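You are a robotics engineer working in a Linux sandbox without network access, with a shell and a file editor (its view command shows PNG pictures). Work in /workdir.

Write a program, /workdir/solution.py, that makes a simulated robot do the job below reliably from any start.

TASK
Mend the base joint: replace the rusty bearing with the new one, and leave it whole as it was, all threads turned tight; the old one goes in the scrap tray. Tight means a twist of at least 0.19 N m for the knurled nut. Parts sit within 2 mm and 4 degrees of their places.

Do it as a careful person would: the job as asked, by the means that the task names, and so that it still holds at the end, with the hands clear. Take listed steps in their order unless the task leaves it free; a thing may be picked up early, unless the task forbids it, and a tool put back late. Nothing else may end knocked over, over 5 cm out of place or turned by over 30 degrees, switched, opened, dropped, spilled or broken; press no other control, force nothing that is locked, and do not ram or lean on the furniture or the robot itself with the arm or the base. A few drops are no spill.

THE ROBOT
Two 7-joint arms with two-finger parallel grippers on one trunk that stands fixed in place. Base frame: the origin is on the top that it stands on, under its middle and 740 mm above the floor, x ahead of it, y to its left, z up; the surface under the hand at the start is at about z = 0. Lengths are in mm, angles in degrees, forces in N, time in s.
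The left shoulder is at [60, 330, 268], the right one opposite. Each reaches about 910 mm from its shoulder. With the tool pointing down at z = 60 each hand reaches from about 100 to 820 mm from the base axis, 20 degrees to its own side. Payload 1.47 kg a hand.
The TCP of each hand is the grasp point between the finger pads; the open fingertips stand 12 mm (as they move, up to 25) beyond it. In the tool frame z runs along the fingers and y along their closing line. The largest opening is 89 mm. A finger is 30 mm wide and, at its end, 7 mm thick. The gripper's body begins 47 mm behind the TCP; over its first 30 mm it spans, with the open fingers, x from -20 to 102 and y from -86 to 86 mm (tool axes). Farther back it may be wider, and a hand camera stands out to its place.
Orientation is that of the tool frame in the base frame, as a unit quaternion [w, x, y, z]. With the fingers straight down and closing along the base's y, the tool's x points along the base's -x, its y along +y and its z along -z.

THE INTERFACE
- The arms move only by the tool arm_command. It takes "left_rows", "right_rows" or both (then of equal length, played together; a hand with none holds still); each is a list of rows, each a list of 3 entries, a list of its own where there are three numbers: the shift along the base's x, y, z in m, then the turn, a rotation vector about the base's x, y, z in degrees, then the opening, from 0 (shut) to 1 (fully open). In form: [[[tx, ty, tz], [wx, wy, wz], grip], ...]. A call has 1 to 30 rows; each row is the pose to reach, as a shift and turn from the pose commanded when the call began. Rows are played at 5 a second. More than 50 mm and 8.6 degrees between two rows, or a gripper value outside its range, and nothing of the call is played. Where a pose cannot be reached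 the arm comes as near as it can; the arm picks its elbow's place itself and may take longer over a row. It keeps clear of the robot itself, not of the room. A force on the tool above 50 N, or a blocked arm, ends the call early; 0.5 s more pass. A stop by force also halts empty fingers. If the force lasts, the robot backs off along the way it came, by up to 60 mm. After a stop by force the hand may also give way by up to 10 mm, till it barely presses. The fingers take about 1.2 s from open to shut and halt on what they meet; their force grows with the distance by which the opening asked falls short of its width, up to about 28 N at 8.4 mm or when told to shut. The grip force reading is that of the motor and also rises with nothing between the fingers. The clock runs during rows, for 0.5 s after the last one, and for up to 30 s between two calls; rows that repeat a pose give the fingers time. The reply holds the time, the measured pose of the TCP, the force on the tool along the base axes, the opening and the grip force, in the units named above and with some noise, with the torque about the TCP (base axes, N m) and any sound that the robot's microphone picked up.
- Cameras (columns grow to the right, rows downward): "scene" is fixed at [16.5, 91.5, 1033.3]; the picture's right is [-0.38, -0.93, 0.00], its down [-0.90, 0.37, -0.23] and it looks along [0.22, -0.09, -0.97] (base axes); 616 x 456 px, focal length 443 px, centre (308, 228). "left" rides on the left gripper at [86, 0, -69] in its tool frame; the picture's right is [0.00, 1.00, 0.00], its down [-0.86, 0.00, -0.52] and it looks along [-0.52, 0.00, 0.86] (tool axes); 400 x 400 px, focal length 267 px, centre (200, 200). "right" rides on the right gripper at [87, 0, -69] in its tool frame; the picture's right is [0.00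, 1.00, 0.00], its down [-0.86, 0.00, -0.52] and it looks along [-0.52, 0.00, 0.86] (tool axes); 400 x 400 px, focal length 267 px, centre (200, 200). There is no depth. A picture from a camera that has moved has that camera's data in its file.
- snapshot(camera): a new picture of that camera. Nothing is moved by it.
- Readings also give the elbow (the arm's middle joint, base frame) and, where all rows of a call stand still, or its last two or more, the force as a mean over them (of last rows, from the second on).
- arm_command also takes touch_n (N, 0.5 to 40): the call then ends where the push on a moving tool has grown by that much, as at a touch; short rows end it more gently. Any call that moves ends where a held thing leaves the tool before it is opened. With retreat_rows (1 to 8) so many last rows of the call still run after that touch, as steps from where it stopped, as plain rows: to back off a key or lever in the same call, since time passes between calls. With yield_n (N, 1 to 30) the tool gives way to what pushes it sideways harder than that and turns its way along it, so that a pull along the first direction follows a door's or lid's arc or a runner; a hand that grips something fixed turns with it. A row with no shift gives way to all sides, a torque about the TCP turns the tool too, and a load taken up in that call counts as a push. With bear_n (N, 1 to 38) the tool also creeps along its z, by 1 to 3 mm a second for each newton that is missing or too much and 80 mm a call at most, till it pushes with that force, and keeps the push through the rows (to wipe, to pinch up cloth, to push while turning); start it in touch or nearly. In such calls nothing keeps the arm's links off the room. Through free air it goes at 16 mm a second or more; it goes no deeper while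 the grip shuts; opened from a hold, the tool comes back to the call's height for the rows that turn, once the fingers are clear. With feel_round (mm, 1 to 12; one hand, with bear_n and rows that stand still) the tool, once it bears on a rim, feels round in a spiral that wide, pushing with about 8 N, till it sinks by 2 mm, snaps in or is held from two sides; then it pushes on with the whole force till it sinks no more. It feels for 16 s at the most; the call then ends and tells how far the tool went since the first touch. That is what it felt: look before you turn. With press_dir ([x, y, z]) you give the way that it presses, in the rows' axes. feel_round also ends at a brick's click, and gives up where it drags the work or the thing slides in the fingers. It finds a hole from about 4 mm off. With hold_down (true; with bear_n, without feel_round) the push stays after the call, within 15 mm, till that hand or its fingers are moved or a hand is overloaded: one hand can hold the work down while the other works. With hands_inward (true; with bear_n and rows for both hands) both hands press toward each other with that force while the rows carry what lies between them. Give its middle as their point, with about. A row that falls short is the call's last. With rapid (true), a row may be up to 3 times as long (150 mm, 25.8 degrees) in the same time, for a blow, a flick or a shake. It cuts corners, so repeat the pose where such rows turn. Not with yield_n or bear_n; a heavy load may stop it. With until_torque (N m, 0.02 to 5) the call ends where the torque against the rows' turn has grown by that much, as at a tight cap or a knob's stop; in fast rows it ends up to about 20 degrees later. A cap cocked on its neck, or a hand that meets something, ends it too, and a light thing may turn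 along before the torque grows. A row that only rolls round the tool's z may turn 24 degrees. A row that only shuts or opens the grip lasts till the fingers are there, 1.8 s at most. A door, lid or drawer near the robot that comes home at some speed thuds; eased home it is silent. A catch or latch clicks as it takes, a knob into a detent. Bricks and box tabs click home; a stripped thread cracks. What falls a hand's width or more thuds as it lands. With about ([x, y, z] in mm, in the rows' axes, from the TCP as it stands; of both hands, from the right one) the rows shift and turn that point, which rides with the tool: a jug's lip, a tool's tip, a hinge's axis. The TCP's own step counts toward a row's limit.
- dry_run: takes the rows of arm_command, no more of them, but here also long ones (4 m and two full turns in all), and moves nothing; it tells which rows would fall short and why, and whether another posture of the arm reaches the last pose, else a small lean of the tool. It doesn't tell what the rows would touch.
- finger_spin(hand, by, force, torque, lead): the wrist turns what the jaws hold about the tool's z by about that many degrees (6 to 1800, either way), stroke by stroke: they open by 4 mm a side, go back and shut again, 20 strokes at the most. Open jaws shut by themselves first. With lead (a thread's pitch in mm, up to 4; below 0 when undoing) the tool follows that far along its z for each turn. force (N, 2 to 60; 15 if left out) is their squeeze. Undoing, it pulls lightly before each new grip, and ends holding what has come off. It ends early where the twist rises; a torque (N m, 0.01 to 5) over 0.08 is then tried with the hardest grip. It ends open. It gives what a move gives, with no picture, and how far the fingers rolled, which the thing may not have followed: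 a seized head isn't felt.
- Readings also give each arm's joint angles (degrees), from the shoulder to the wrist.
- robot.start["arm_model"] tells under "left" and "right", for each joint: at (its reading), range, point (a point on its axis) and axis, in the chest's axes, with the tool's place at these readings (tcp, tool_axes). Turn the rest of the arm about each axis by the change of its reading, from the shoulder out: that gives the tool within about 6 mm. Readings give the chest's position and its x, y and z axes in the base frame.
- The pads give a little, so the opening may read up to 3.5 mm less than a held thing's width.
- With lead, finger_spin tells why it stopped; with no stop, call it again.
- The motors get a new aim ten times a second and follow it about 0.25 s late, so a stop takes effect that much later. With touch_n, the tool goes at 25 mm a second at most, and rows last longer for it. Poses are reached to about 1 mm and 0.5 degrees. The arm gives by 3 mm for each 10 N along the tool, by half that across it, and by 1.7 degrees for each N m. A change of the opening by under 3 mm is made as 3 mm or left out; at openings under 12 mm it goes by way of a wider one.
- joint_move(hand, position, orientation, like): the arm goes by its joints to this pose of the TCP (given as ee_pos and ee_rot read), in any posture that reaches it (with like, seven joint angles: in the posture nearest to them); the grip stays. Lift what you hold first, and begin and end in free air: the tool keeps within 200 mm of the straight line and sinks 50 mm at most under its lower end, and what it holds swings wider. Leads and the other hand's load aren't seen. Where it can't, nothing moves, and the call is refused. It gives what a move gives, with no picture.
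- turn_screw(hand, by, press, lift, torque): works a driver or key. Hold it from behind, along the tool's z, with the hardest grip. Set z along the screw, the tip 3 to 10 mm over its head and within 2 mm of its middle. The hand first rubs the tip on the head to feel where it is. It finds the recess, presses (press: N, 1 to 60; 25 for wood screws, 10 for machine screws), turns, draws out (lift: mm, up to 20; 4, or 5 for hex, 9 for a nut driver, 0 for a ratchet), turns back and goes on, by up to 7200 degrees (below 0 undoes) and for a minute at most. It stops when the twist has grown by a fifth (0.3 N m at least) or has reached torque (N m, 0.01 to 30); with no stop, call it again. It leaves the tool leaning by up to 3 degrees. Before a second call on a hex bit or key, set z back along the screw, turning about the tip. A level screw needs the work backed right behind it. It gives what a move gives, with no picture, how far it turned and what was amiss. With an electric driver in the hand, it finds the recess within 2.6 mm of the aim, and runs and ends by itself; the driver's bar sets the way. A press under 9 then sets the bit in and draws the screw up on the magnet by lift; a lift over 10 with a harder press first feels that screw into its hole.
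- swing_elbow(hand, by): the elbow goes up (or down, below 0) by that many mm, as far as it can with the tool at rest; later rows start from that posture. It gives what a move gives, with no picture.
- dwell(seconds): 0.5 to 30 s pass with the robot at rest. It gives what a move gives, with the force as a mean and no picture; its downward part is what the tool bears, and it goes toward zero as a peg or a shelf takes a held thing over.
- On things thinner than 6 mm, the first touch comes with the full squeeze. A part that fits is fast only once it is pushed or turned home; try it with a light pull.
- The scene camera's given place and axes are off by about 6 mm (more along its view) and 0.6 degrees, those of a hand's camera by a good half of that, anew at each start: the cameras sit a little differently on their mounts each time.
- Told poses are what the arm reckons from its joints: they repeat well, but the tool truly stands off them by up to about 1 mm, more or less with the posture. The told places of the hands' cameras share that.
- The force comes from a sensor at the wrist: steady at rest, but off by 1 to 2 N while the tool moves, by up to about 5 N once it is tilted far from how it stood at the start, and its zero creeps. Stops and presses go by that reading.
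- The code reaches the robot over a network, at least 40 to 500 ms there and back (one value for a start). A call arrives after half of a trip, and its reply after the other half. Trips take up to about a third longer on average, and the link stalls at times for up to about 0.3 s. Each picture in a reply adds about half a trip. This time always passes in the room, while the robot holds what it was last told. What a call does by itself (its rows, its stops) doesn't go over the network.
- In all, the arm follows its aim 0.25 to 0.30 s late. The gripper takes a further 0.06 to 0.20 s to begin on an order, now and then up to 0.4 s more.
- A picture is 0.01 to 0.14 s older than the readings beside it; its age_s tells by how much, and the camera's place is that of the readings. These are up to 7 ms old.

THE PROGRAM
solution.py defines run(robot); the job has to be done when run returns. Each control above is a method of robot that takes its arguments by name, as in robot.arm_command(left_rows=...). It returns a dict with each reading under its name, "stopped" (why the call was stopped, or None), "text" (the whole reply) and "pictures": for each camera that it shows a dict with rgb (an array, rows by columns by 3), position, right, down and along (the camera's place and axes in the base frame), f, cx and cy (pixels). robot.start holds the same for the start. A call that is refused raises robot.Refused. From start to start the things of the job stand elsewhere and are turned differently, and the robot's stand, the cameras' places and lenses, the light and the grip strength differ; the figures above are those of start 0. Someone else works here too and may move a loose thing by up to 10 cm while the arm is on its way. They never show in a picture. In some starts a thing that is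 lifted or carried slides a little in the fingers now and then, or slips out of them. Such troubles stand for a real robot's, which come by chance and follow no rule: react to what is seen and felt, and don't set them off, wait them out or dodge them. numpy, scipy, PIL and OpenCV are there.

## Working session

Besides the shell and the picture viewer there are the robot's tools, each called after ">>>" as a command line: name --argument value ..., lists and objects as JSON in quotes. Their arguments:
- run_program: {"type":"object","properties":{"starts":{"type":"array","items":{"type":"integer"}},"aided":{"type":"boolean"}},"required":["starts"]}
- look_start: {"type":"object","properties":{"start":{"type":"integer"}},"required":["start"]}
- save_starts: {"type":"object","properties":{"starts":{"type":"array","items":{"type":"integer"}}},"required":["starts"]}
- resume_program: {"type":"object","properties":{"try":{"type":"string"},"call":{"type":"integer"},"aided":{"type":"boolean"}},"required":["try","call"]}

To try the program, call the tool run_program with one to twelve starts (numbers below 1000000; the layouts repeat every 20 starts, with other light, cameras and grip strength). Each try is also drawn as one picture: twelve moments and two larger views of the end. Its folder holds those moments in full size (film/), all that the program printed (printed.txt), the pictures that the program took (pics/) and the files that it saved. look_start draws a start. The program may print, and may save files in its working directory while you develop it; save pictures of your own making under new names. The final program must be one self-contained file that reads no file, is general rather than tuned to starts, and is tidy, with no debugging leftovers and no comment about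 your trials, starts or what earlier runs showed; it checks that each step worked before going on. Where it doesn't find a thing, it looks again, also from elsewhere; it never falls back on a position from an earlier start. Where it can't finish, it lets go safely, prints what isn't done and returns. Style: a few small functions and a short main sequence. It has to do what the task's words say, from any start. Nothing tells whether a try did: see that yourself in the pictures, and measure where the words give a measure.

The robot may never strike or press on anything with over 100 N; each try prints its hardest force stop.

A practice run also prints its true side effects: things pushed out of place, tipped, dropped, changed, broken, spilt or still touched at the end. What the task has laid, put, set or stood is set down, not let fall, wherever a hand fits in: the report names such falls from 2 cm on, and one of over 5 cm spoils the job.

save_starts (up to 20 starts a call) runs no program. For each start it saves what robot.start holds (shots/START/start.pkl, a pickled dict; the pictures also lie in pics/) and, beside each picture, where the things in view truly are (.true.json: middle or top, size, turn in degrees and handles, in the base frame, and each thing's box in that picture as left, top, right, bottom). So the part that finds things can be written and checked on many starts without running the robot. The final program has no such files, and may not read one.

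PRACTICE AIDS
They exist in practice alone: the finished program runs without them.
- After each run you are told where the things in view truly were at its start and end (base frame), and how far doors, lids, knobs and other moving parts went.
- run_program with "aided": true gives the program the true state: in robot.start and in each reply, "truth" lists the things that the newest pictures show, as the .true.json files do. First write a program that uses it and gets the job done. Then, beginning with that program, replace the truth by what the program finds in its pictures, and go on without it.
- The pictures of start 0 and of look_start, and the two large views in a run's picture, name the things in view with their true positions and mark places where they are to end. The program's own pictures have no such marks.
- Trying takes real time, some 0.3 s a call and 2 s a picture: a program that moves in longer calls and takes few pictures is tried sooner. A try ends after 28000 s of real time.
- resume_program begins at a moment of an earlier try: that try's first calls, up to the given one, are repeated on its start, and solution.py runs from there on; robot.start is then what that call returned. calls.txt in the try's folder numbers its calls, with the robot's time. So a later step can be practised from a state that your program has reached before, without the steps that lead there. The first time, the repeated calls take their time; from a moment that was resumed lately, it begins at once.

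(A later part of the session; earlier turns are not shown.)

```bash
cd /workdir; sed -n 420,800p dev/main.py
```

```text
        self.feet = {}

    def learn(self, view):
        self.votes += view.sample(view.bare_table() - np.float32(.15), CELLS)

    def shun(self, place):
        """Take a place for occupied."""
        self.votes[apart(CELLS, place) < 25] = -5

    def heights(self, without=None, unknown=15):
        """A height map. Where the table was never seen bare, a small patch counts as unknown high, a wide one as tall."""
        taken = (self.votes <= 0) & ~box(self.joint, (240, 140), self.rails)
        layers = [(box(self.joint, (220, 122), self.rails), 10), (box(self.joint, (100, 100), self.rails), 31),
                  (apart(CELLS, self.joint) < 4, SPINDLE_STEP)]
        layers += [(apart(CELLS, column) < 70, TALL) for column in (*SHOULDERS, (0, 0))]
        if self.tray:
            middle, size, angle = self.tray
            taken &= ~box(middle, size + 60, angle)
            layers += [(box(middle, size + 8, angle) & ~box(middle, size - 8, angle), 22), (box(*self.tray), 4)]
        for part, foot in self.feet.items():
            taken &= apart(CELLS, foot) > part.radius + 20
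            if part is not without:
                layers.append((apart(CELLS, foot) < part.radius + 3, foot[2] + part.height))
        return np.max([mask * height for mask, height in layers + [(taken, unknown), (bulk(taken, 75), TALL)]], 0)

    def room(self):
        """Each cell's distance inside the outline of the table."""
        outline, cells = np.zeros(self.votes.shape, np.uint8), np.argwhere(bulk(self.votes > 0, 55))
        if len(cells):
            cv2.fillConvexPoly(outline, cv2.convexHull(cells[:, ::-1].astype(np.int32)), 1)
        return depth(outline > 0)

    def nearest(self, arm, near, spans, *margins):
        """The place nearest to near, within these spans of the arm's shoulder, where no margin is negative."""
        span = apart(CELLS, arm.shoulder)
        spare = np.minimum.reduce([*margins, span - spans[0], spans[1] - span, CELLS[..., 0] - 150,
                                   apart(CELLS, arm.shoulder * (1, -1)) - 280])
        return CELLS.reshape(-1, 3)[(apart(CELLS, near) + 30 * np.maximum(-spare, 0)).argmin()]

    def free_spot(self, arm, part, near, roomy):
        """A bare place where the arm can set the part down; a roomy one lets the hand lean to any side."""
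        heights = self.heights(part)
        return self.nearest(arm, near, (380 if roomy else 260, 560), depth(heights < 65) - (165 if roomy else 105),
                            depth(heights == 0) - max(part.radius + 25, part.width / 2 + 45))

    def viewpoint(self, arm, near, span):
        """A place at least span from the shoulder over which the hand can roll round, clear of walls and tall things."""
        if self.rails is None:
            return self.nearest(arm, near, (span, 480), 480 - CELLS[..., 0])
        return self.nearest(arm, near, (span, 600), self.room() - 140, depth(self.heights() < TALL) - 80)

    def crowding(self, part, foot, ways):
        """For each way to bring the open hand to a part's place: 0 if it has ample room, about 1 where it touches."""
        side, tips, heights = part.width / 2 + 12, fingertips(part.width), self.heights(part)
        outline = [(x, s * side, tips, 12) for x in (-15, 0, 15) for s in (-1, 1)]
        outline += [(x, s * y, -47, 30) for x, y in ((0, side + 45), (60, 20), (102, 20)) for s in (-1, 1)]
        outline = np.array(outline + [(115, 0, -80, 30), (-20, 0, -47, 20), (-45, 0, -80, 30), (-45, 0, -150, 30), (0, 0, -250, 100)])
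        points = np.array([foot + attitude(way.yaw, way.lean).apply(outline[:, :3] - way.hold) for way in ways])
        room = np.full(points.shape[:2], np.inf)
        for level in np.unique(heights[heights > 0]):
            room = np.where(points[..., 2] < level, np.minimum(room, at(depth(heights < level), points)), room)
        return (np.maximum(1 - room / outline[:, 3], 0) ** 2).sum(1)

    def patches(self, views, part):
        """Places on the table and on what stands there, and how much each looks to bear the part."""
        heights = self.heights(part, unknown=0)
        places = (CELLS + UP * heights[..., None])[(heights < TALL) & (self.room() > 0)]
        total, count = np.zeros(len(places)), np.ones(len(places))
        for view in views:
            seen = view.sees(places)
            if seen.any():
                total[seen] += view.patch_fit(part, places[seen])
                count += seen
        return places, total / count * np.where(places[:, 2] == 0, 1, .35)


# ---------------------------------------------------------------- the arms

@dataclass
class Way:
    """A way to hold a part at its place."""
    yaw: float
    lean: float
    hold: np.ndarray    # the part's foot in the tool's axes
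    slant: float = 0    # the part's axis slants as a tool with this lean
    turn: float = 0     # the change of lean that is to bring the part upright, or nearer to it
    cost: float = 0

    def tcp(self, foot):
        return foot - attitude(self.yaw, self.lean).apply(self.hold)


def ways_to_take(part, axis, neutral, prefer):
    """Ways to close the fingers on a diameter of a part. Those that leave it more upright cost less."""
    if abs(axis[2]) == 1:
        choices = [(neutral + roll, slant) for roll in range(-STROKE, STROKE + 1, 15)
                   for slant in ((0,) if axis[2] > 0 else (180, -180))]
    else:
        tilt = round(np.degrees(np.arccos(axis[2])))
        choices = [(neutral + wrap(heading(side * axis) - neutral), side * tilt) for side in (1, -1)]
    for yaw, slant in choices:
        most = 62 if abs(slant) > 135 else 45
        for lean in {-20, 0, 20, most, int(np.clip(slant, -20, most))}:
            turn = int(np.clip(lean - slant, -20, most)) - lean
            cost = abs(slant + turn) / 60 + .3 * (lean != slant) + abs(lean) / 500 + abs(yaw - prefer) / 1000
            yield Way(yaw, lean, best_hold(part, slant, lean, turn), slant, turn, cost)


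class Arm:
    """One arm and the pose that it was last told."""

    def __init__(self, robot, hand):
        self.robot, self.hand, self.reply = robot, hand, robot.start
        self.side = 1 if hand == "left" else -1
        self.shoulder = SHOULDERS[0] * (1, self.side)
        self.aim, self.lean, self.opening = self.read("ee_pos"), 0, FULL
        self.yaw = self.neutral(self.aim) + self.side * self.read("joint angles")[6]
        self.yaw += self.twist()[2]
        self.mount = np.zeros(6)    # error of the camera's told place
        self.axis = None            # the spindle, as this arm reckons
        self.load = None            # the part that it carries
        self.way = None             # how it took that part
        self.mark = 0               # direction of the load's line or pins, less the yaw
        self.knocks = 0

    def read(self, key):
        return np.array(self.reply[f"{self.hand}_{key}"], float)

    def twist(self):
        measured = Rotation.from_quat(np.roll(self.read("ee_rot"), -1))
        return (measured * attitude(self.yaw, self.lean).inv()).as_rotvec(degrees=True)

    def neutral(self, xy):
        """The yaw at which the wrist is in the middle of its range."""
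        return heading(xy[:2] - self.shoulder) + 180

    def within(self, xy):
        """The nearest place over which the hand can point straight down."""
        span = apart(xy, self.shoulder)
        return self.shoulder + (xy[:2] - self.shoulder) * np.clip(span, 220, 640) / span

    def holds(self, part):
        return abs(self.read("opening") - part.width) < 4

    def rows(self, poses):
        """Rows for poses given as x, y, z, yaw and lean."""
        back = attitude(self.yaw, self.lean).inv()
        return [[((pose[:3] - self.aim) / 1000).tolist(), (attitude(*pose[3:]) * back).as_rotvec(degrees=True).tolist(),
                 self.opening / FULL] for pose in poses]

    def path(self, start, goal, step, roll):
        """Poses from start to goal, on a line that bends round the arm's own column."""
        line = np.linspace(start, goal, 100)
        span = apart(line, self.shoulder)
        line[:, :2] = self.shoulder + (line[:, :2] - self.shoulder) * np.maximum(
            1, min(span[0], span[-1], 250) / span)[:, None]
        moves = np.diff(line, axis=0)
        rows = np.r_[0, np.cumsum(np.maximum(np.linalg.norm(moves[:, :3], axis=1) / step,
                                             np.linalg.norm(moves[:, 3:], axis=1) / roll) + 1e-9)]
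        marks = np.linspace(0, rows[-1], max(1, int(np.ceil(rows[-1] - 1e-3))) + 1)[1:]
        return np.array([np.interp(marks, rows, column) for column in line.T]).T

    def can_reach(self, point, yaw, lean):
        start, above = np.r_[self.aim, self.yaw, self.lean], np.r_[point[:2], TRAVEL, yaw, lean]
        poses = np.vstack([self.path(start, above, 150, 45), np.r_[point, yaw, lean]])
        return "every row" in self.robot.dry_run(**{f"{self.hand}_rows": self.rows(poses)})["text"]

    def command(self, rows, **stop):
        self.reply = self.robot.arm_command(**{f"{self.hand}_rows": rows}, **stop)

    def go(self, xy=None, z=None, yaw=None, lean=None, opening=None, step=40, roll=8, **stop):
        """Move; False if the touch or torque in stop ended the move early."""
        goal = np.r_[self.aim[:2] if xy is None else xy[:2], self.aim[2] if z is None else z,
                     self.yaw if yaw is None else yaw, self.lean if lean is None else lean]
        self.opening = self.opening if opening is None else min(opening, FULL)
        poses = self.path(np.r_[self.aim, self.yaw, self.lean], goal, step, roll)
        for first in range(0, len(poses), 30):
            chunk = poses[first:first + 30]
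            self.command(self.rows(chunk), **stop)
            text, stopped = self.reply["text"], self.reply["stopped"]
            if "on the row's line" in text:
                self.aim = np.r_[self.aim[:2], self.read("ee_pos")[2]]
                return False
            if stopped or "out of reach" in text:
                self.adopt_measured_pose(chunk)
                if "torque grew" in text:
                    return False
                self.fall_short(stopped or "out of reach")
            self.aim, (self.yaw, self.lean) = chunk[-1, :3], chunk[-1, 3:]
        if self.load and not self.holds(self.load):
            raise Setback(f"the {self.load.name} slipped out of the fingers")
        return True

    def fall_short(self, why):
        """Report a move that did not arrive. An arm that keeps running into things must not go on."""
        self.knocks += "passed its limit" in why or "something outside" in why
        raise (Failure if self.knocks > 2 else Setback)(f"the {self.hand} arm did not get there ({why})")

    def adopt_measured_pose(self, poses):
        """Carry on from where a move along these poses was cut short, with the tool set straight again."""
        errors = []
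        for self.yaw, self.lean in poses[:, 3:]:
            errors.append(np.linalg.norm(self.twist()))
        self.aim, (self.yaw, self.lean) = self.read("ee_pos"), poses[np.argmin(errors), 3:]
        self.yaw += self.twist()[2]
        self.command([[[0, 0, 0], np.clip(-self.twist(), -4, 4).tolist(), self.opening / FULL]])

    def over(self, xy, yaw=None, lean=0, z=TRAVEL, opening=None):
        """Rise, and go over a place; without a yaw, the wrist keeps its roll. A strong lean is made on the spot."""
        if yaw is None:
            yaw = self.neutral(xy) + np.clip(self.yaw - self.neutral(self.aim), -90, 90)
        level = max(z, min(self.aim[2], LOOKOUT))
        if self.aim[2] < min(z, LOOKOUT) - 5 or self.lean > 20:
            self.go(z=min(level, LOOKOUT), lean=min(self.lean, 20))
        self.go(xy, level, yaw, min(lean, 20), opening, step=35)
        if level > z + 1 or lean > 20:
            self.go(z=z, lean=lean)

    def swing(self, xy, z):
        """Rise, and go by the joints to point down over a place with the elbow up."""
        with suppress(Setback):
            self.go(z=max(self.aim[2], ALOFT), lean=min(self.lean, 20))
        yaw = self.neutral(xy)
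        try:
            self.reply = self.robot.joint_move(
                hand=self.hand, position=[*map(float, xy), z], like=[self.side * (180 - yaw), -20, 0, 90, 0, 110, 0],
                orientation=np.roll(attitude(yaw, 0).as_quat(), 1).tolist())
        except self.robot.Refused:
            self.over(xy, yaw, z=z)
            return
        self.aim, self.yaw, self.lean = self.read("ee_pos"), yaw, 0
        if self.reply["stopped"]:
            self.fall_short(self.reply["stopped"])

    def untangle(self):
        """If the arm has wound itself into an odd posture, bring it back to the usual one."""
        joints = self.read("joint angles")
        if abs(joints[2]) > 75 or abs(self.side * joints[6] - self.yaw + self.neutral(self.aim)) > 35:
            self.swing(self.shoulder + 350 * unit(np.clip(self.neutral(self.aim) - 180, -45, 45)), ALOFT)

    def feel_for_hole(self):
        """Bear on a rim with the load and feel round till it sinks."""
        pose = np.r_[self.aim, self.yaw, self.lean][None]
        self.command(self.rows(pose) * 5, bear_n=7, feel_round=3)
        self.adopt_measured_pose(pose)

    def feel_axis(self):
        """Correct the spindle's place across the fingers, which grip something that sits on it."""
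        across = unit(self.yaw + 90)
        self.axis = self.axis + across * ((self.read("ee_pos")[:2] - self.axis) @ across)

    def grip(self, part):
        self.go(opening=0)
        return self.holds(part)

    def release(self, part):
        self.load = None
        self.go(opening=part.width + 13)

    def look(self):
        self.reply = {**self.reply, **self.robot.snapshot(camera=self.hand)}
        self.aim = self.aim + np.clip((self.read("ee_pos") - self.aim) / 2, -1.2, 1.2)  # keeps errors from adding up
        return View(self.reply["pictures"][self.hand], self.mount)


# ---------------------------------------------------------------- the job

class Job:
    def __init__(self, robot):
        self.robot, self.bench = robot, Bench()
        self.arms = [Arm(robot, "left"), Arm(robot, "right")]
        self.main = self.arm = None     # the arm nearest to the joint, and the one at work
        self.marks = {}                 # direction of the plate's line and the pulley's pins
        self.astray = set()             # parts that may not stand upright where they were last seen
        self.tried = []                 # place, yaw and lean of the approaches that have not led to a grip or a release
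        self.examined = []              # where the part that is wanted has been looked for closely

    def rest(self, arm, work):
        """Draw an arm back, as far from the work as the room over the table allows."""
        room = self.bench.room()
        spots = [arm.shoulder + 230 * unit(angle) for angle in range(-70, 71, 10)]
        ahead = arm.shoulder + (230, 0)
        spot = max([ahead] + [spot for spot in spots if at(room, spot) > 110], key=lambda spot: apart(spot, work))
        arm.swing(spot, RESTING)

    def use(self, *places):
        """Put the arm to work that best reaches these places."""
        def cost(arm):
            spans = [apart(place, arm.shoulder) for place in places]
            misses = [not nearest < span < 690 or apart(place, arm.shoulder * (1, -1)) < 230
                      for place, span, nearest in zip(places, spans, (110, 200))]
            return arm.axis is None, misses, max(spans) - 120 * (arm is self.main)
        return self.switch(min(self.arms, key=cost), places[0])

    def switch(self, arm, work):
        if arm is not self.arm:
            self.rest(self.arms[1 - self.arms.index(arm)], work)
            self.arm = arm
        return arm

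    def look_round(self, xy, z, count):
        """Views from over a place, with the wrist rolled to several sides."""
        arm, views = self.arm, []
        yaws = sorted(arm.neutral(xy) + np.linspace(-STROKE, STROKE, count), reverse=arm.yaw > arm.neutral(arm.aim))
        arm.over(xy, yaws[0], z=z if apart(xy, arm.aim) < 30 else LOOKOUT, opening=FULL)
        for yaw in yaws:
            arm.go(z=z, yaw=yaw, roll=20)
            views.append(arm.look())
        return views

    def search(self, name, detect, near):
        """Look round from one place after another until detect finds something in the views."""
        places = sorted(np.mgrid[300:501:200, -400:401:200].reshape(2, -1).T, key=partial(apart, near))
        for place in [near, *places[:7]]:
            try:
                arm = self.use(place)
                arm.untangle()
                views = self.look_round(self.bench.viewpoint(arm, place, 330), LOOKOUT, 4)
                for view in views:
                    self.bench.learn(view)
                found = detect(views)
            except Setback as setback:
                print(f"Trying again: {setback}.")
                continue
            if found is not None:
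                return found
        raise Failure(f"the {name} is nowhere to be seen")

    def examine(self, part, views, lost):
        """Look closely at the likeliest places for a part that was lost somewhere; gives its foot and axis, or None."""
        bench = self.bench
        places, scores = bench.patches(views, part)
        scores /= 1 + (apart(places, lost) / 400) ** 2
        scores[apart(places, bench.joint) < 9] = part in bench.feet and apart(lost, bench.joint) < 100
        for _ in range(3):
            odds = scores * .55 ** sum(apart(places, place) < part.radius + 15 for place in self.examined)
            if odds.max() < .02:
                return None
            place = places[odds.argmax()]
            pose = self.inspect(part, place)
            self.examined += [place] * (1 if pose else 2)
            if pose:
                return pose
        return None

    def inspect(self, part, place):
        """The foot and the axis of a part at about this place, from close views, or None."""
        bench, arm = self.bench, self.use(place)
        arm.untangle()
        if apart(place, bench.joint) < 9:
            lowest, highest = part.seat, max(part.seat + 10, SPINDLE_STEP + 2)
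            middle = np.r_[arm.axis, (lowest + highest) / 2]
            return find_pose(self.look_round(arm.axis, 220, 4), part, middle, (4, 4, (highest - lowest) / 2 + 1))
        views = [view for view in self.look_round(bench.viewpoint(arm, place, 250), 220, 4) if view.sees(place)]
        places, scores = bench.patches(views, part)
        scores *= (apart(places, place) < 40) & (apart(places, bench.joint) > 9)
        if scores.max() < .04:
            return None
        return find_pose(views, part, places[(scores > .8 * scores.max()) &
                                             (places[:, 2] == places[scores.argmax(), 2])].mean(0))

    def find(self, part):
        """The foot and the axis of a part: as it was left or, if it has gone astray, from a search."""
        foot, axis = self.bench.feet.get(part, self.bench.joint), UP
        if part in self.astray:
            foot, axis = self.search(part.name, partial(self.examine, part, lost=foot), foot)
        self.bench.feet[part] = foot
        return foot, axis

    def calibrate_arm(self, arm):
        """Calibrate an arm's camera on the joint, from a high and a low round of views."""
        bench = self.bench
        self.switch(arm, bench.joint)
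        for offset in grid((15, 15, 0), 15)[4::2, :2]:
            try:
                views = [view for z in (LOOKOUT, 175) for view in self.look_round(bench.joint + offset, z, 3)]
                arm.mount, arm.axis, bench.rails = calibrate(views, bench.joint)
            except Setback as setback:
                print(f"Trying again: {setback}.")
                continue
            bench.joint = arm.axis
```

```bash
cd /workdir; sed -n 800,1125p dev/main.py; cat dev/tail.py; cat dev/mk.sh; cat dev/edit1.py | head -30; cat dev/show.sh
```

```text
            bench.joint = arm.axis
            return views
        if arm is self.main:
            raise Failure("the joint cannot be measured")
        return []

    def survey(self):
        """Find the joint, the tray and the new bearing, and map the table round them."""
        bench = self.bench
        joint = find_joint([View(picture) for picture in self.robot.start["pictures"].values()])
        bench.joint = self.search("joint", find_joint, np.array([300., 0.]) if joint is None else joint)
        other, self.main = sorted(self.arms, key=lambda arm: -apart(arm.shoulder, bench.joint))
        views = self.calibrate_arm(other) + self.calibrate_arm(self.main)
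        for view in views:
            bench.learn(view)
        bench.feet = {part: np.r_[bench.joint, part.seat] for part in (OLD, *STACK)}
        self.marks = {part: bench.rails for part in KEYED}
        bench.tray = find_tray(views) or self.search("scrap tray", find_tray, bench.joint)
        self.astray = {NEW}
        if self.find(NEW)[1][2] == 1:
            self.astray, self.examined = set(), []

    def square_yaw(self):
        """The yaw over the spindle at which the fingers close along the rails."""
        neutral = self.arm.neutral(self.arm.axis)
        return neutral + wrap(self.bench.rails + 90 - neutral, 180)

    def approach(self, part, foot, ways):
        """Go over a place on the table in the best of these ways that the arm can reach."""
        def cost(way):
            cramped = way.lean > 20 and abs(way.yaw - arm.neutral(foot)) < 60 and apart(foot, arm.shoulder) < 460
            failures = sum(apart(place, foot) < 20 and lean == way.lean and abs(yaw - way.yaw) < 25
                           for place, yaw, lean in self.tried)
            return way.cost + cramped + failures

        arm = self.arm
        costs = 3 * self.bench.crowding(part, foot, ways) + [cost(way) for way in ways]
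        for way in (ways[k] for k in costs.argsort()):
            if arm.can_reach(way.tcp(foot), way.yaw, way.lean):
                self.tried.append((foot, way.yaw, way.lean))
                arm.over(way.tcp(foot), way.yaw, way.lean, opening=None if arm.load else part.width + 18)
                return way
        self.bench.shun(foot)
        raise Setback(f"the {arm.hand} hand cannot reach the place of the {part.name}")

    def lift(self, part, way, z):
        """Raise the gripped part till the TCP is at z, unless something holds it back."""
        arm = self.arm
        arm.load, arm.way, arm.mark = part, way, self.marks.get(part, 0) - arm.yaw
        if not arm.go(z=z, touch_n=15):
            arm.release(part)
            raise Setback(f"the {part.name} is stuck")
        self.tried, self.examined = [], []

    def take_off(self, part, foot, goal):
        """Take a part off the spindle."""
        arm = self.use(foot, goal)
        z = max(PALM, foot[2] + best_hold(part)[2])
        arm.over(foot if apart(foot, arm.axis) > 3 else arm.axis, self.square_yaw(), opening=part.width + 16)
        arm.go(z=z, touch_n=6)
        if arm.aim[2] > z + 5 or not arm.grip(part):
            raise Setback(f"the fingers missed the {part.name}")
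        hold = (arm.aim[2] - foot[2]) * UP
        if foot[2] < part.seat + 2:
            arm.feel_axis()
        if part is NUT:
            self.unscrew()
        self.lift(part, Way(arm.yaw, 0, hold), TRAVEL)

    def unscrew(self):
        """Undo the nut until a light pull lifts it."""
        arm = self.arm
        z, neutral = arm.aim[2] + .5, arm.neutral(arm.axis)
        for _ in range(14):
            arm.release(NUT)
            arm.go(z=z, yaw=neutral - STROKE, roll=23)
            arm.go(arm.axis)
            if not arm.grip(NUT):
                break
            arm.feel_axis()
            z += 1
            arm.go(z=z + .7, yaw=neutral + STROKE, roll=20)
            arm.feel_axis()
            if arm.go(z=z + 7, step=1.5, touch_n=7):
                return
            arm.go(z=z)
        raise Setback("the nut does not come off")

    def pick_up(self, part, foot, axis, goal):
        """Take a loose part, however it lies."""
        arm = self.use(foot, goal)
        neutral = arm.neutral(foot)
        prefer = neutral + wrap(self.marks[part] + 90 - neutral, 180) if part in KEYED else neutral
        way = self.approach(part, foot, list(ways_to_take(part, axis, neutral, prefer)))
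        if not arm.go(z=way.tcp(foot)[2] + 55, touch_n=6):
            raise Setback(f"something is in the way to the {part.name}")
        view = arm.look()
        foot = view.locate(part, foot, (10, 10, 0), axis)
        if foot is None:
            raise Setback(f"the {part.name} has been moved")
        self.bench.feet[part] = foot
        if part in KEYED:
            self.marks[part] = view.mark_angle(part, foot, self.marks[part])
        point = way.tcp(foot)
        arm.go(point)
        arm.go(z=point[2], touch_n=5)
        if arm.aim[2] > point[2] + 3 or not arm.grip(part):
            raise Setback(f"the fingers missed the {part.name}")
        way.hold = attitude(way.yaw, way.lean).inv().apply(foot - arm.read("ee_pos")) * (1, 0, 1)
        self.lift(part, way, point[2] + 20)

    def set_down(self, part, place):
        """Set the carried part on the table or in the tray, as upright as the hand can; gives a view of it."""
        arm, took = self.arm, self.arm.way
        slant, neutral = took.slant + took.turn, arm.neutral(place)
        foot = place + UP * resting_height(part, slant)
        ways = [Way(yaw, took.lean + took.turn, took.hold, cost=abs(yaw - arm.yaw) / 1000)
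                for yaw in neutral + np.arange(-STROKE, STROKE + 1, 15)]
        for way in ways:
            way.cost += slant > 45 and abs(way.yaw - neutral) < 70  # crosswise, it can be taken from either end
        way = self.approach(part, foot, ways)
        arm.go(z=way.tcp(foot)[2] - 4, touch_n=4)
        if arm.aim[2] > way.tcp(foot)[2] + 14:
            self.bench.shun(place)
            raise Setback(f"something is in the way of the {part.name}")
        self.bench.feet[part], self.marks[part] = place, arm.mark + arm.yaw
        arm.release(part)
        self.tried = []
        arm.over(place, arm.yaw, z=130)
        view = arm.look()
        foot = view.locate(part, place, (12, 12, 0))
        if foot is None or abs(slant) > 45:
            raise Setback(f"the {part.name} does not stand upright where it was set down")
        self.bench.feet[part] = foot
        self.astray.discard(part)
        return view

    def park(self, part, near=None):
        way = self.arm.way
        roomy = abs(way.slant + way.turn) > 45 or way.lean + way.turn != 0
        self.set_down(part, self.bench.free_spot(self.arm, part, self.bench.joint if near is None else near, roomy))

    def scrap(self, part):
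        arm, bench = self.arm, self.bench
        arm.over(bench.tray[0] - 35 * unit(arm.neutral(bench.tray[0])), arm.neutral(bench.tray[0]), z=TRAVEL)
        tray = find_tray([arm.look()])
        if tray is None:
            self.park(part)
            bench.tray = self.search("scrap tray", find_tray, bench.tray[0])
            raise Setback("the scrap tray has been moved")
        bench.tray = tray
        view = self.set_down(part, np.r_[tray[0], 4])
        if view.shows("red", bench.feet[part] + ring(part.radius + 8, 0)[None]).mean() < .6:
            raise Setback(f"the {part.name} is not in the tray")

    def thread_on(self, part, z):
        """Lower the carried part over the spindle till the TCP is at z; where it catches, feel for the way."""
        arm, (beside, _, below) = self.arm, self.arm.way.hold
        yaw, mouth = arm.yaw, below + (SPINDLE_TIP if part in (NUT, CAP) else SPINDLE_STEP)
        centre = arm.axis + beside * unit(yaw)
        arm.go(centre, SPINDLE_TIP + below + 6)
        arm.go(z=mouth + 4, touch_n=4)
        for twist in (2, -2, 4, -4, 6, -6, 0):
            arm.aim = arm.read("ee_pos")
            arm.go(centre)
            if arm.go(z=min(mouth - 7, arm.aim[2]), step=1.2, touch_n=4):
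                arm.go(z=max(PALM, z - 5), touch_n=7)
            if arm.aim[2] > max(z + 1, mouth - 6):
                arm.feel_for_hole()
            if arm.aim[2] < z + (3.5 if part is NUT else 2.5):
                return
            centre = arm.read("ee_pos")[:2]
            arm.go(z=arm.aim[2] + 5, yaw=yaw + twist)
        raise Setback(f"the {part.name} does not go on to the spindle")

    def fit(self, part):
        """Put the carried part in its place in the stack."""
        arm, bench = self.arm, self.bench
        yaw = self.square_yaw()
        if part in KEYED:
            target = self.marks[PULLEY] if part is PLATE else bench.rails
            roll = wrap(target - arm.mark - arm.neutral(arm.axis))
            yaw = arm.neutral(arm.axis) + (roll if abs(roll) < 150 else wrap(roll, 180))
        arm.over(arm.axis, yaw)
        view = arm.look()
        below = arm.way.hold[2]
        expected = arm.read("ee_pos") - below * UP
        foot, sharpness = climb(lambda feet: view.edge_fit(part, feet), expected, (0, 0, 12), .5)
        if sharpness < .45 or abs(foot[2] - expected[2]) > 2.8:
            raise Setback(f"the {part.name} has shifted in the fingers")
        if part is PLATE:
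            arm.go(yaw=yaw + wrap(target - view.mark_angle(part, foot, target), 180))
        self.thread_on(part, max(PALM, part.seat + below + (10 if part is NUT else 0)))
        bench.feet[part] = np.r_[arm.axis, part.seat]
        arm.release(part)
        if part is NUT:
            self.screw_down()
        if part is CAP:
            self.press_cap()
        self.check_seat(part)

    def check_seat(self, part):
        """See that the part sits in its place; turn the pulley or the plate square to the rails."""
        arm, rails = self.arm, self.bench.rails
        for last in (False, False, False, True):
            arm.over(arm.axis, self.square_yaw())
            view = arm.look()
            foot, sharpness = climb(lambda feet: view.edge_fit(part, feet), np.r_[arm.axis, part.seat + 4], (0, 0, 6), .5)
            if sharpness < .45 or view.face_fit(part, foot) < .4 or foot[2] > part.seat + 3.5:
                raise Setback(f"the {part.name} does not sit in its place")
            if part not in KEYED:
                return
            self.marks[part] = view.mark_angle(part, foot, rails, 40)
            if abs(self.marks[part] - rails) < 1.5 or last:
                return
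            arm.go(z=grip_height(part), touch_n=6)
            arm.grip(part)
            arm.go(yaw=arm.yaw + rails - self.marks[part])
            arm.release(part)

    def screw_down(self):
        """Run the nut down its thread and turn it tight."""
        arm = self.arm
        z, neutral = arm.aim[2], arm.neutral(arm.axis)
        lowest = grip_height(NUT)
        arm.go(arm.axis)
        for stroke in range(14):
            arm.go(z=z, yaw=neutral + STROKE, roll=23)
            if not arm.grip(NUT):
                raise Setback("the nut is not on the spindle")
            z = max(z - 1, lowest)
            running = arm.go(z=z - 1, yaw=neutral - STROKE, roll=20 if stroke < 8 else 8, until_torque=.15)
            arm.release(NUT)
            if not running:
                break
        if running or stroke < 6:
            raise Setback("the nut does not run down its thread")
        arm.go(arm.axis)
        arm.go(z=lowest, yaw=neutral + STROKE, roll=23)
        zero, twist = arm.read("torque")[2], 0
        arm.grip(NUT)
        while twist < TIGHT and arm.yaw > neutral - 30:
            arm.go(yaw=arm.yaw - 4)
            twist = max(twist, arm.read("torque")[2] - zero)
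        arm.release(NUT)
        if twist < .23:
            raise Setback("the nut does not get tight")

    def press_cap(self):
        """Push the cap home with the shut fingertips."""
        arm = self.arm
        z = CAP.seat + CAP.height + fingertips(0)
        arm.over(arm.axis, arm.yaw, opening=0)
        arm.go(z=z + 8)
        arm.go(z=z - 14, touch_n=18)
        home = abs(arm.aim[2] - z) < 2.5
        arm.go(z=TRAVEL)
        arm.go(opening=50)
        if not home:
            raise Setback("the cap has not snapped home")

    def clear_hand(self):
        """Set down what the working hand still carries, or else open it, and sort its posture out."""
        arm, part = self.arm, self.arm.load
        if part and arm.holds(part):
            arm.untangle()
            self.park(part)
        elif part:
            self.bench.feet[part], self.marks[part], arm.load = np.r_[arm.aim[:2], 0], arm.mark + arm.yaw, None
        if arm.opening == 0:
            arm.go(opening=arm.read("opening") + 12)
        arm.untangle()

    def move(self, part, goal, deliver):
        """Take a part from wherever it is and deliver it, trying again after setbacks."""
        for _ in range(12):
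            try:
                self.clear_hand()
                foot, axis = self.find(part)
                if part is OLD and axis[2] == 1 and at(box(*self.bench.tray), foot):
                    return
                if part in KEYED and axis[2] < -.5:
                    raise Failure(f"the {part.name} lies upside down, where the fingers cannot take it")
                if apart(foot, self.bench.joint) < 9 and axis[2] > 0:
                    self.take_off(part, foot, goal)
                else:
                    self.pick_up(part, foot, axis, goal)
                arm = self.arm
                if not (arm.way.lean or arm.way.slant or apart(arm.within(goal), goal) > 50):
                    deliver(part)
                    return
                self.park(part, goal)
            except Setback as setback:
                print(f"Trying again: {setback}.")
                self.astray.add(part)
        raise Failure(f"the {part.name} could not be put in its place")

    def withdraw(self):
        """Let go of everything and draw the working arm back."""
        for _ in range(2 if self.arm else 0):
            try:
                self.clear_hand()
                self.rest(self.arm, self.arm.aim)
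                return
            except (Setback, Failure, self.robot.Refused) as trouble:
                print(f"The hand is not clear yet: {trouble}.")


def run(robot):
    job = Job(robot)
    try:
        job.survey()
        joint = job.bench.joint
        for part in reversed(STACK):
            job.move(part, joint, job.park)
        job.move(OLD, job.bench.tray[0], job.scrap)
        for part in (NEW, *STACK):
            job.move(part, joint, job.fit)
        print("The joint is mended.")
    except (Setback, Failure, robot.Refused) as trouble:
        print(f"The joint is not mended: {trouble}.")
    job.withdraw()


# ---- development logging
INJECT = globals().get("INJECT")
_run = run
def run(robot):
    import sys, pickle, traceback, inspect, time
    global find_pose
    np.set_printoptions(precision=1, suppress=True, linewidth=200)
    real = sys.stdout; sys.stdout = open("out.txt", "w", buffering=1); LOG = []; T = {}
    def frames():
        f = sys._getframe(2)
        while f: yield f; f = f.f_back
    def who():
        names = [f.f_code.co_name for f in frames()]
        return "/".join([n for n in names if n not in ("run", "_run", "_run_code", "_run_module_as_main", "move", "w", "<lambda>", "go", "look", "<listcomp>", "<module>")][:3])
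    def partname():
        for f in frames():
            if f.f_code.co_name == "move": return f.f_locals["part"].name
        return "new bearing"
    def true(name):
        t = [t for t in T.get("truth") or [] if t["name"] == name]
        return f"{t[0]['centre']} yaw {t[0]['yaw']} tilt {t[0]['tilt']}" if t else ""
    look0, go0, reach0, pose0, unt0 = Arm.look, Arm.go, Arm.can_reach, find_pose, Arm.swing
    def look(self):
        v = look0(self); tr = T["truth"] = self.reply.get("truth")
        LOG.append(dict(tag=who() + ":" + partname(), hand=self.hand, pic=v.picture, truth=tr, pos=self.read("ee_pos"), yaw=self.yaw, lean=self.lean, mount=self.mount, axis=self.axis, below=self.way.hold[2] if self.way else 0, opening=float(self.read("opening")), time=self.reply["time"]))
        print(f"   look#{len(LOG) - 1} {LOG[-1]['tag']} at {self.read('ee_pos')}", true(partname()))
        return v
    def go(self, *a, **k):
        err = None
        if INJECT: INJECT(self, who(), partname(), a, k)
        try: r = go0(self, *a, **k)
        except Setback as e: err = r = e
        heard = [l for l in self.reply["text"].split("\n") if l.startswith("heard") or "out of reach" in l]
        j = self.read("joint angles"); odd = abs(self.side * j[6] - self.yaw + self.neutral(self.aim)) > 50
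        if err or heard or odd or "touch_n" in k or "until_torque" in k or k.get("opening") == 0 or "screw" in who():
            print(f"   go {self.reply['time']:.0f} {self.hand[0]} {who()} {k.get('touch_n', '')} -> {r} pos {self.read('ee_pos')} d {(self.read('ee_pos') - self.aim)[:2]} yaw {self.yaw - self.neutral(self.aim):.0f} lean {self.lean:.0f} F {self.read('ft_force')} T {self.read('torque')[2]:.2f} open {self.read('opening')} {'ODD ' + str(j) if odd else ''} {' '.join(heard)[:200]}")
        if err: raise err
        return r
    def can_reach(self, *a):
        r = reach0(self, *a)
        if not r: print("   dry no", a[0], round(a[1] - self.neutral(a[0])), a[2])
        return r
    def untangle(self, xy, z):
        j = self.read("joint angles"); t = self.reply["time"]; unt0(self, xy, z)
        print("   swung", self.hand, who(), xy, self.reply["text"][:60].replace("\n", " "), j, "->", self.read("joint angles"), self.read("ee_pos"), self.reply["stopped"])
    def find_pose(views, part, place, *a):
        t = time.process_time(); r = pose0(views, part, place, *a)
        print(f"   pose {part.name} near {place} {len(views)} views ->", r and (r[0], np.round(r[1], 2).tolist()), "true", true(part.name), f"{time.process_time() - t:.0f}s")
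        return r
    feel0, axis0, thread0 = Arm.feel_for_hole, Arm.feel_axis, Job.thread_on
    def feel(self):
        c0 = self.command; R = []
        def c(rows, **k): c0(rows, **k); R.append(self.reply["text"])
        self.command = c
        try: feel0(self)
        finally: del self.command
        print("   feel ->", self.read("ee_pos"), self.twist(), [l[-60:] for l in R[0].split("\n") if not l.startswith(("left", "right", "time", "chest"))])
    def feel_axis(self):
        a = self.axis; axis0(self); print(f"   axis {who()} yaw {self.yaw:.0f} {np.round(self.axis - a, 2).tolist()} -> {np.round(self.axis, 2).tolist()} F {self.read('ft_force')}")
    def thread(self, part, z):
        thread0(self, part, z); a = self.arm; d = a.read("ee_pos")[:2] - a.axis
        print(f"   threaded {part.name} x {d @ unit(a.yaw):.1f} y {d @ unit(a.yaw + 90):.1f} hold {a.way.hold} z {a.aim[2] - z:.1f} F {a.read('ft_force')}")
    Arm.feel_for_hole, Arm.feel_axis, Job.thread_on = feel, feel_axis, thread
    Arm.look, Arm.go, Arm.can_reach, Arm.swing = look, go, can_reach, untangle
    def wrapm(name):
        f = getattr(Job, name)
        def w(self, *a, **k):
            T["job"] = self
            print(f"{name} {[getattr(x, 'name', getattr(x, '__name__', '' if callable(x) else x)) for x in a if not isinstance(x, list)]} t={self.arm.reply['time'] if self.arm else 0}")
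            r = f(self, *a, **k)
            if name == "survey": print("  ", [(a.hand, a.mount, a.axis) for a in self.arms], self.bench.rails, self.bench.tray, self.bench.feet[NEW])
            if name == "find": print("   found", r)
            if name == "approach": print("   way", round(r.yaw - self.arm.neutral(a[1])), r.lean, r.slant, r.turn, r.hold)
            return r
        setattr(Job, name, w)
    for n in ("survey", "move", "search", "inspect", "find", "set_down", "clear_hand", "approach"): wrapm(n)
    try: _run(robot)
    except Exception: traceback.print_exc(file=sys.stdout)
    finally:
        pickle.dump(LOG, open("log.pkl", "wb")); sys.stdout.close(); sys.stdout = real
        print("".join(l[:110].strip() + "\n" for l in open("out.txt") if l.startswith(("Try", "The j", "Trace")))[-600:])
#!/bin/sh
cd /workdir/dev && cat main.py "${@:-tail.py}" > ../solution.py && python -c "import ast;ast.parse(open('../solution.py').read())"
s=open('main.py').read()
def rep(a,b,n=1):
    global s
    assert s.count(a)==n,(s.count(a),a)
    s=s.replace(a,b)
def block(start,end,new):
    global s
    i=s.index(start); j=s.index(end,i)
    s=s[:i]+new+s[j:]
#!/bin/sh
# show.sh run pattern before after [nth]
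f=/workdir/runs/$1/out.txt; n=$(grep -n "$2" $f | sed -n "${5:-1}p" | cut -d: -f1)
sed -n "$((n-$3 > 0 ? n-$3 : 1)),$((n+$4))p" $f | grep -v "look#.*look_round\|screw\|^approach\|^find\|^search\|^clear\|^inspect\|grip/pick\|release/\|^   found" | sed 's/d \[[^]]*\] //; s/T -\?0.0[0-9] //; s/the commanded pose is now the measured one//; s/(the readings are from after the stop)//; s/time: .*left_ee_rot//; s/array//g; s/the \(left\|right\) arm did not get there//' | cut -c1-${W:-190}
```

```bash
cd /workdir; ls runs | tail -12; grep -n "axis \|threaded\|feel ->\|^move\|Trying" runs/029_start37/out.txt | cut -c1-260 | grep -v "unscrew" | head -70
```

```text
027_start37
027_start38
027_start39
028_start0
028_start17
028_start18
029_start20
029_start22
029_start33
029_start36
029_start37
029_start38
38:move ['dust cap', array([345.5, 190.3]), 'park'] t=93.9
44:   axis feel_axis/take_off yaw 135 [0.78, 0.78] -> [346.31, 191.09] F [1.  2.2 0.1]
51:move ['knurled nut', array([345.5, 190.3]), 'park'] t=126.4
57:   axis feel_axis/take_off yaw 135 [-0.2, -0.2] -> [346.11, 190.89] F [-0.8  0.1  0.4]
144:move ['turntable plate', array([345.5, 190.3]), 'park'] t=266.8
150:   axis feel_axis/take_off yaw 135 [0.17, 0.17] -> [346.86, 191.14] F [-0.3  0.3  0.4]
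157:move ['toothed pulley', array([345.5, 190.3]), 'park'] t=294.4
163:   axis feel_axis/take_off yaw 135 [-0.0, -0.0] -> [346.86, 191.14] F [-0.4  0.3  0.4]
170:move ['brass spacer', array([345.5, 190.3]), 'park'] t=321.3
176:   axis feel_axis/take_off yaw 135 [0.25, 0.25] -> [347.11, 191.39] F [-0.3  0.1  0.4]
183:move ['rusty bearing', array([175.4,   3.1]), 'scrap'] t=349.9
189:   axis feel_axis/take_off yaw 135 [-0.25, -0.25] -> [346.86, 191.14] F [-0.4  0.2  0.5]
197:move ['new bearing', array([345.5, 190.3]), 'fit'] t=381.5
212:   threaded new bearing x 0.2 y 0.4 hold [ 0.2 -0.  24.7] z 0.0 F [-0.2 -0.1 -0.7]
214:move ['brass spacer', array([345.5, 190.3]), 'fit'] t=416.8
228:   feel -> [346.4 190.5  92.7] [-0.  -0.1  0. ] ['the left tool went since the first touch: [-2.0, 0.6, -42.4]', 'd from two sides; the commanded pose is now the measured one']
229:   threaded brass spacer x -0.1 y 0.8 hold [-0.8  0.  26.8] z -0.1 F [-0.5  0.3  0.5]
231:Trying again: the brass spacer does not sit in its place.
248:   axis feel_axis/take_off yaw 135 [-0.2, -0.2] -> [346.66, 190.94] F [-0.1  0.5  0.6]
253:   feel -> [346.3 190.5  91.2] [ 0.1 -0.   0. ] ['the left tool went since the first touch: [-1.0, -0.1, 0.0]', 'd from two sides; the commanded pose is now the measured one']
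254:   threaded brass spacer x -0.0 y 0.6 hold [ 0.   0.  26.2] z -1.0 F [-0.1  1.3  0.7]
256:move ['toothed pulley', array([345.5, 190.3]), 'fit'] t=511.1
270:   feel -> [346.4 190.9 111.1] [ 0.  -0.3 -0. ] ['the left tool went since the first touch: [-0.8, 0.7, -30.7]', 'd from two sides; the commanded pose is now the measured one']
271:   threaded toothed pulley x 0.2 y 0.2 hold [ 0.2  0.  34.8] z 0.1 F [-0.2 -0.1  0.6]
273:move ['turntable plate', array([345.5, 190.3]), 'fit'] t=546.4
287:   feel -> [345.6 190.9 125.4] [0.  0.1 0. ] ['the left tool went since the first touch: [-1.2, -0.3, 0.0]', 'd from two sides; the commanded pose is now the measured one']
288:   threaded turntable plate x 0.9 y 0.6 hold [ 0.1  0.  30.1] z 0.3 F [0.3 0.8 0.4]
290:move ['knurled nut', array([345.5, 190.3]), 'fit'] t=584.6
304:   feel -> [345.5 191.8 144.7] [-0.3 -0.2 -0. ] ['the left tool went since the first touch: [-0.2, 0.2, -0.8]']
305:   threaded knurled nut x 1.4 y 0.2 hold [ 0.2 -0.  26.3] z -2.0 F [-2.7 -0.4 13.5]
331:Trying again: the nut does not run down its thread.
406:   threaded knurled nut x -0.0 y 0.0 hold [ 0.   0.  25.8] z -1.4 F [-0.2  0.4  1.4]
452:move ['dust cap', array([345.5, 190.3]), 'fit'] t=910.9
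466:   feel -> [346.1 191.4 150.1] [-0.3  0.1 -0.1] ['the left tool went since the first touch: [-1.2, 0.8, -4.1]', 'heard: snap', 'd from two sides; the commanded pose is now the measured one']
467:   threaded dust cap x 0.7 y -0.2 hold [-0.3  0.  26.2] z -0.1 F [-2.  -2.7 -0.5]
```

```bash
cd /workdir; for r in 029_start20 029_start36 029_start38; do echo == $r; grep -n "axis \|threaded\|^move\|Trying\|('left'" runs/$r/out.txt | cut -c1-220 | grep -v "unscrew" | head -50; done
```

```text
== 029_start20
37:   [('left', array([-1.1,  2.8,  0.9,  0.5,  0.2,  0.2]), array([310. ,  81.5])), ('right', array([-0.9, -0.8, -4.7,  0.2, -0.1, -0.1]), array([311.4,  80.8]))] 89.76869730911962 (array([ 411., -163.]), array([ 98.9, 
38:move ['dust cap', array([310. ,  81.5]), 'park'] t=89.2
44:   axis feel_axis/take_off yaw 180 [-0.01, -1.31] -> [309.99, 80.2] F [ 0.  -3.  -0.1]
51:move ['knurled nut', array([310. ,  81.5]), 'park'] t=122.0
57:   axis feel_axis/take_off yaw 180 [-0.0, -0.1] -> [309.99, 80.1] F [ 0.2 -0.6  0. ]
144:move ['turntable plate', array([310. ,  81.5]), 'park'] t=255.3
150:   axis feel_axis/take_off yaw 180 [-0.0, -0.32] -> [309.9, 79.9] F [ 0.2  0.5 -0.5]
157:move ['toothed pulley', array([310. ,  81.5]), 'park'] t=280.2
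163:   axis feel_axis/take_off yaw 180 [0.0, 0.2] -> [309.9, 80.1] F [ 0.4  0.7 -0.1]
170:move ['brass spacer', array([310. ,  81.5]), 'park'] t=307.2
176:   axis feel_axis/take_off yaw 180 [-0.0, -0.3] -> [309.9, 79.8] F [ 0.3  0.6 -0.2]
183:move ['rusty bearing', array([ 411., -163.]), 'scrap'] t=335.1
190:   axis feel_axis/take_off yaw 180 [0.0, 0.05] -> [311.42, 80.8] F [-0.3  1.   0. ]
198:move ['new bearing', array([310. ,  81.5]), 'fit'] t=374.8
237:   threaded new bearing x 1.1 y -0.4 hold [-0.3 -0.  24.4] z -1.5 F [ 2.8  1.1 -1.1]
239:move ['brass spacer', array([310. ,  81.5]), 'fit'] t=453.9
254:   threaded brass spacer x 1.2 y -0.6 hold [-0.4  0.  27.1] z 0.0 F [ 0.2  0.5 -0.2]
256:Trying again: the brass spacer does not sit in its place.
273:   axis feel_axis/take_off yaw 180 [-0.0, -0.1] -> [309.9, 79.7] F [ 0.2  0.7 -0.2]
279:   threaded brass spacer x 0.6 y -0.7 hold [ 0.   0.  26.2] z -0.2 F [0.1 0.4 0. ]
281:Trying again: the brass spacer does not sit in its place.
298:   axis feel_axis/take_off yaw 180 [0.0, 0.1] -> [309.9, 79.8] F [ 0.4  0.5 -0.2]
304:   threaded brass spacer x 0.5 y -0.0 hold [ 0.   0.  26.2] z 0.3 F [1.  0.3 0.2]
306:move ['toothed pulley', array([310. ,  81.5]), 'fit'] t=599.9
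321:   threaded toothed pulley x 0.8 y -0.4 hold [-0.2 -0.  34.5] z 0.0 F [ 1.   0.8 -0.1]
323:move ['turntable plate', array([310. ,  81.5]), 'fit'] t=636.6
338:   threaded turntable plate x 0.2 y -0.4 hold [ 0.5 -0.  30.3] z 0.0 F [-0.2  0.9  0.5]
340:move ['knurled nut', array([310. ,  81.5]), 'fit'] t=668.7
355:   threaded knurled nut x 1.4 y -0.3 hold [ 0.6  0.  26. ] z -1.8 F [ 0.1  0.5 -0.2]
405:move ['dust cap', array([310. ,  81.5]), 'fit'] t=807.2
420:   threaded dust cap x 1.4 y -0.2 hold [ 0.5 -0.  26.5] z -0.3 F [ 1.1  0.7 -0.2]
== 029_start36
36:   [('left', array([-1.5, -0. , -4.5, -0. ,  0.4,  0.2]), array([259.5,  30.5])), ('right', array([-1.3,  2.9, -3.8,  0.3,  0.3,  0.1]), array([260.5,  31.2]))] 89.83217575990051 (array([ 238.6, -237.7]), array([136.1
37:move ['dust cap', array([259.5,  30.5]), 'park'] t=99.1
43:   axis feel_axis/take_off yaw 180 [-0.0, -0.85] -> [259.45, 29.6] F [ 0.  -2.8 -0.1]
50:move ['knurled nut', array([259.5,  30.5]), 'park'] t=133.9
56:   axis feel_axis/take_off yaw 180 [-0.0, -0.1] -> [259.45, 29.5] F [0.  0.1 0.2]
147:Trying again: the left arm did not get there (stopped in row 1 (left hand): the held thing left the tool; the commanded pose is now the measured one).
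178:move ['turntable plate', array([259.5,  30.5]), 'park'] t=349.7
184:   axis feel_axis/take_off yaw 180 [-0.0, -0.05] -> [259.72, 29.7] F [0.1 0.2 0. ]
191:move ['toothed pulley', array([259.5,  30.5]), 'park'] t=376.8
197:   axis feel_axis/take_off yaw 180 [-0.0, -0.4] -> [259.72, 29.3] F [ 0.2 -0.1  0. ]
204:move ['brass spacer', array([259.5,  30.5]), 'park'] t=408.8
210:   axis feel_axis/take_off yaw 180 [-0.0, -0.2] -> [259.72, 29.1] F [0.3 0.3 0.4]
217:move ['rusty bearing', array([ 238.6, -237.7]), 'scrap'] t=438.7
224:   axis feel_axis/take_off yaw 180 [-0.0, -0.19] -> [260.51, 31.0] F [ 1.6 -1.8  0.7]
232:move ['new bearing', array([259.5,  30.5]), 'fit'] t=480.5
264:   threaded new bearing x 1.6 y -0.5 hold [ 0.1 -0.  24. ] z -1.7 F [ 1.  -0.4 -1.2]
266:move ['brass spacer', array([259.5,  30.5]), 'fit'] t=569.2
281:   threaded brass spacer x 0.8 y -0.1 hold [-0.1 -0.  26.2] z -0.2 F [0.5 0.4 0.2]
283:move ['toothed pulley', array([259.5,  30.5]), 'fit'] t=608.4
293:Trying again: the fingers missed the toothed pulley.
315:Trying again: the left arm did not get there (stopped in row 1 (left hand): the held thing left the tool; the commanded pose is now the measured one).
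341:   threaded toothed pulley x 2.0 y -0.3 hold [-0.1  0.  34.7] z -0.0 F [0.2 0.2 0. ]
343:move ['turntable plate', array([259.5,  30.5]), 'fit'] t=755.9
358:   threaded turntable plate x -0.4 y 0.1 hold [-0.3 -0.  30. ] z 0.0 F [-0.1  0.  -1.9]
363:move ['knurled nut', array([259.5,  30.5]), 'fit'] t=802.4
378:   threaded knurled nut x 1.8 y -0.5 hold [-0.2  0.  26.4] z -1.2 F [ 0.1 -0.1  0. ]
423:move ['dust cap', array([259.5,  30.5]), 'fit'] t=945.7
438:   threaded dust cap x 1.9 y -0.2 hold [ 0.2  0.  26.3] z 1.0 F [1.  0.8 0.2]
== 029_start38
43:   [('left', array([ 0.4, -3.6, -0.9, -0.1, -0.1, -0.1]), array([210.6,  80.8])), ('right', array([-0.5, -2.3, -6.8, -0.1, -0.3, -0.1]), array([210.9,  80.2]))] -90.18921326586279 (array([ 271.9, -216.2]), array([ 94.
44:move ['dust cap', array([210.6,  80.8]), 'park'] t=79.2
50:   axis feel_axis/take_off yaw 180 [-0.0, -1.51] -> [210.64, 79.3] F [ 0.1 -2.5  0.3]
57:move ['knurled nut', array([210.6,  80.8]), 'park'] t=111.3
63:   axis feel_axis/take_off yaw 180 [0.0, 0.2] -> [210.64, 79.5] F [0.7 1.2 0.1]
159:move ['turntable plate', array([210.6,  80.8]), 'park'] t=251.4
165:   axis feel_axis/take_off yaw 180 [-0.0, -0.01] -> [210.56, 79.3] F [ 0.  -0.3  0.1]
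172:move ['toothed pulley', array([210.6,  80.8]), 'park'] t=275.9
178:   axis feel_axis/take_off yaw 180 [-0.0, -0.4] -> [210.56, 78.9] F [0.  0.1 0.4]
185:move ['brass spacer', array([210.6,  80.8]), 'park'] t=304.6
191:   axis feel_axis/take_off yaw 180 [0.0, 0.1] -> [210.56, 79.0] F [ 0.2 -0.2  0.4]
198:move ['rusty bearing', array([ 271.9, -216.2]), 'scrap'] t=333.2
205:   axis feel_axis/take_off yaw 180 [0.0, 0.36] -> [210.94, 80.6] F [ 0.5 -0.5  0.6]
213:move ['new bearing', array([210.6,  80.8]), 'fit'] t=370.1
253:   threaded new bearing x 0.3 y -1.1 hold [ 0.4 -0.  25. ] z -1.4 F [-2.8  2.8  4.8]
255:move ['brass spacer', array([210.6,  80.8]), 'fit'] t=444.4
270:   threaded brass spacer x 1.0 y -0.7 hold [-0.4  0.  26. ] z -0.3 F [0.  0.  0.1]
272:move ['toothed pulley', array([210.6,  80.8]), 'fit'] t=476.4
280:Trying again: the toothed pulley has been moved.
306:   threaded toothed pulley x 1.0 y -1.0 hold [ 0.3 -0.  34.8] z -0.5 F [0.1 0.3 0.8]
308:move ['turntable plate', array([210.6,  80.8]), 'fit'] t=543.0
323:   threaded turntable plate x 0.5 y -0.1 hold [ 0.3  0.  30.4] z -0.1 F [-0.4  0.1  0.7]
325:move ['knurled nut', array([210.6,  80.8]), 'fit'] t=573.3
340:   threaded knurled nut x 1.5 y -0.8 hold [-0.1 -0.  25.9] z -1.2 F [0.5 0.  0.1]
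386:move ['dust cap', array([210.6,  80.8]), 'fit'] t=695.3
401:   threaded dust cap x 1.5 y -0.6 hold [-0.1  0.  26.5] z -0.4 F [-2.5  0.7 -1.2]
```

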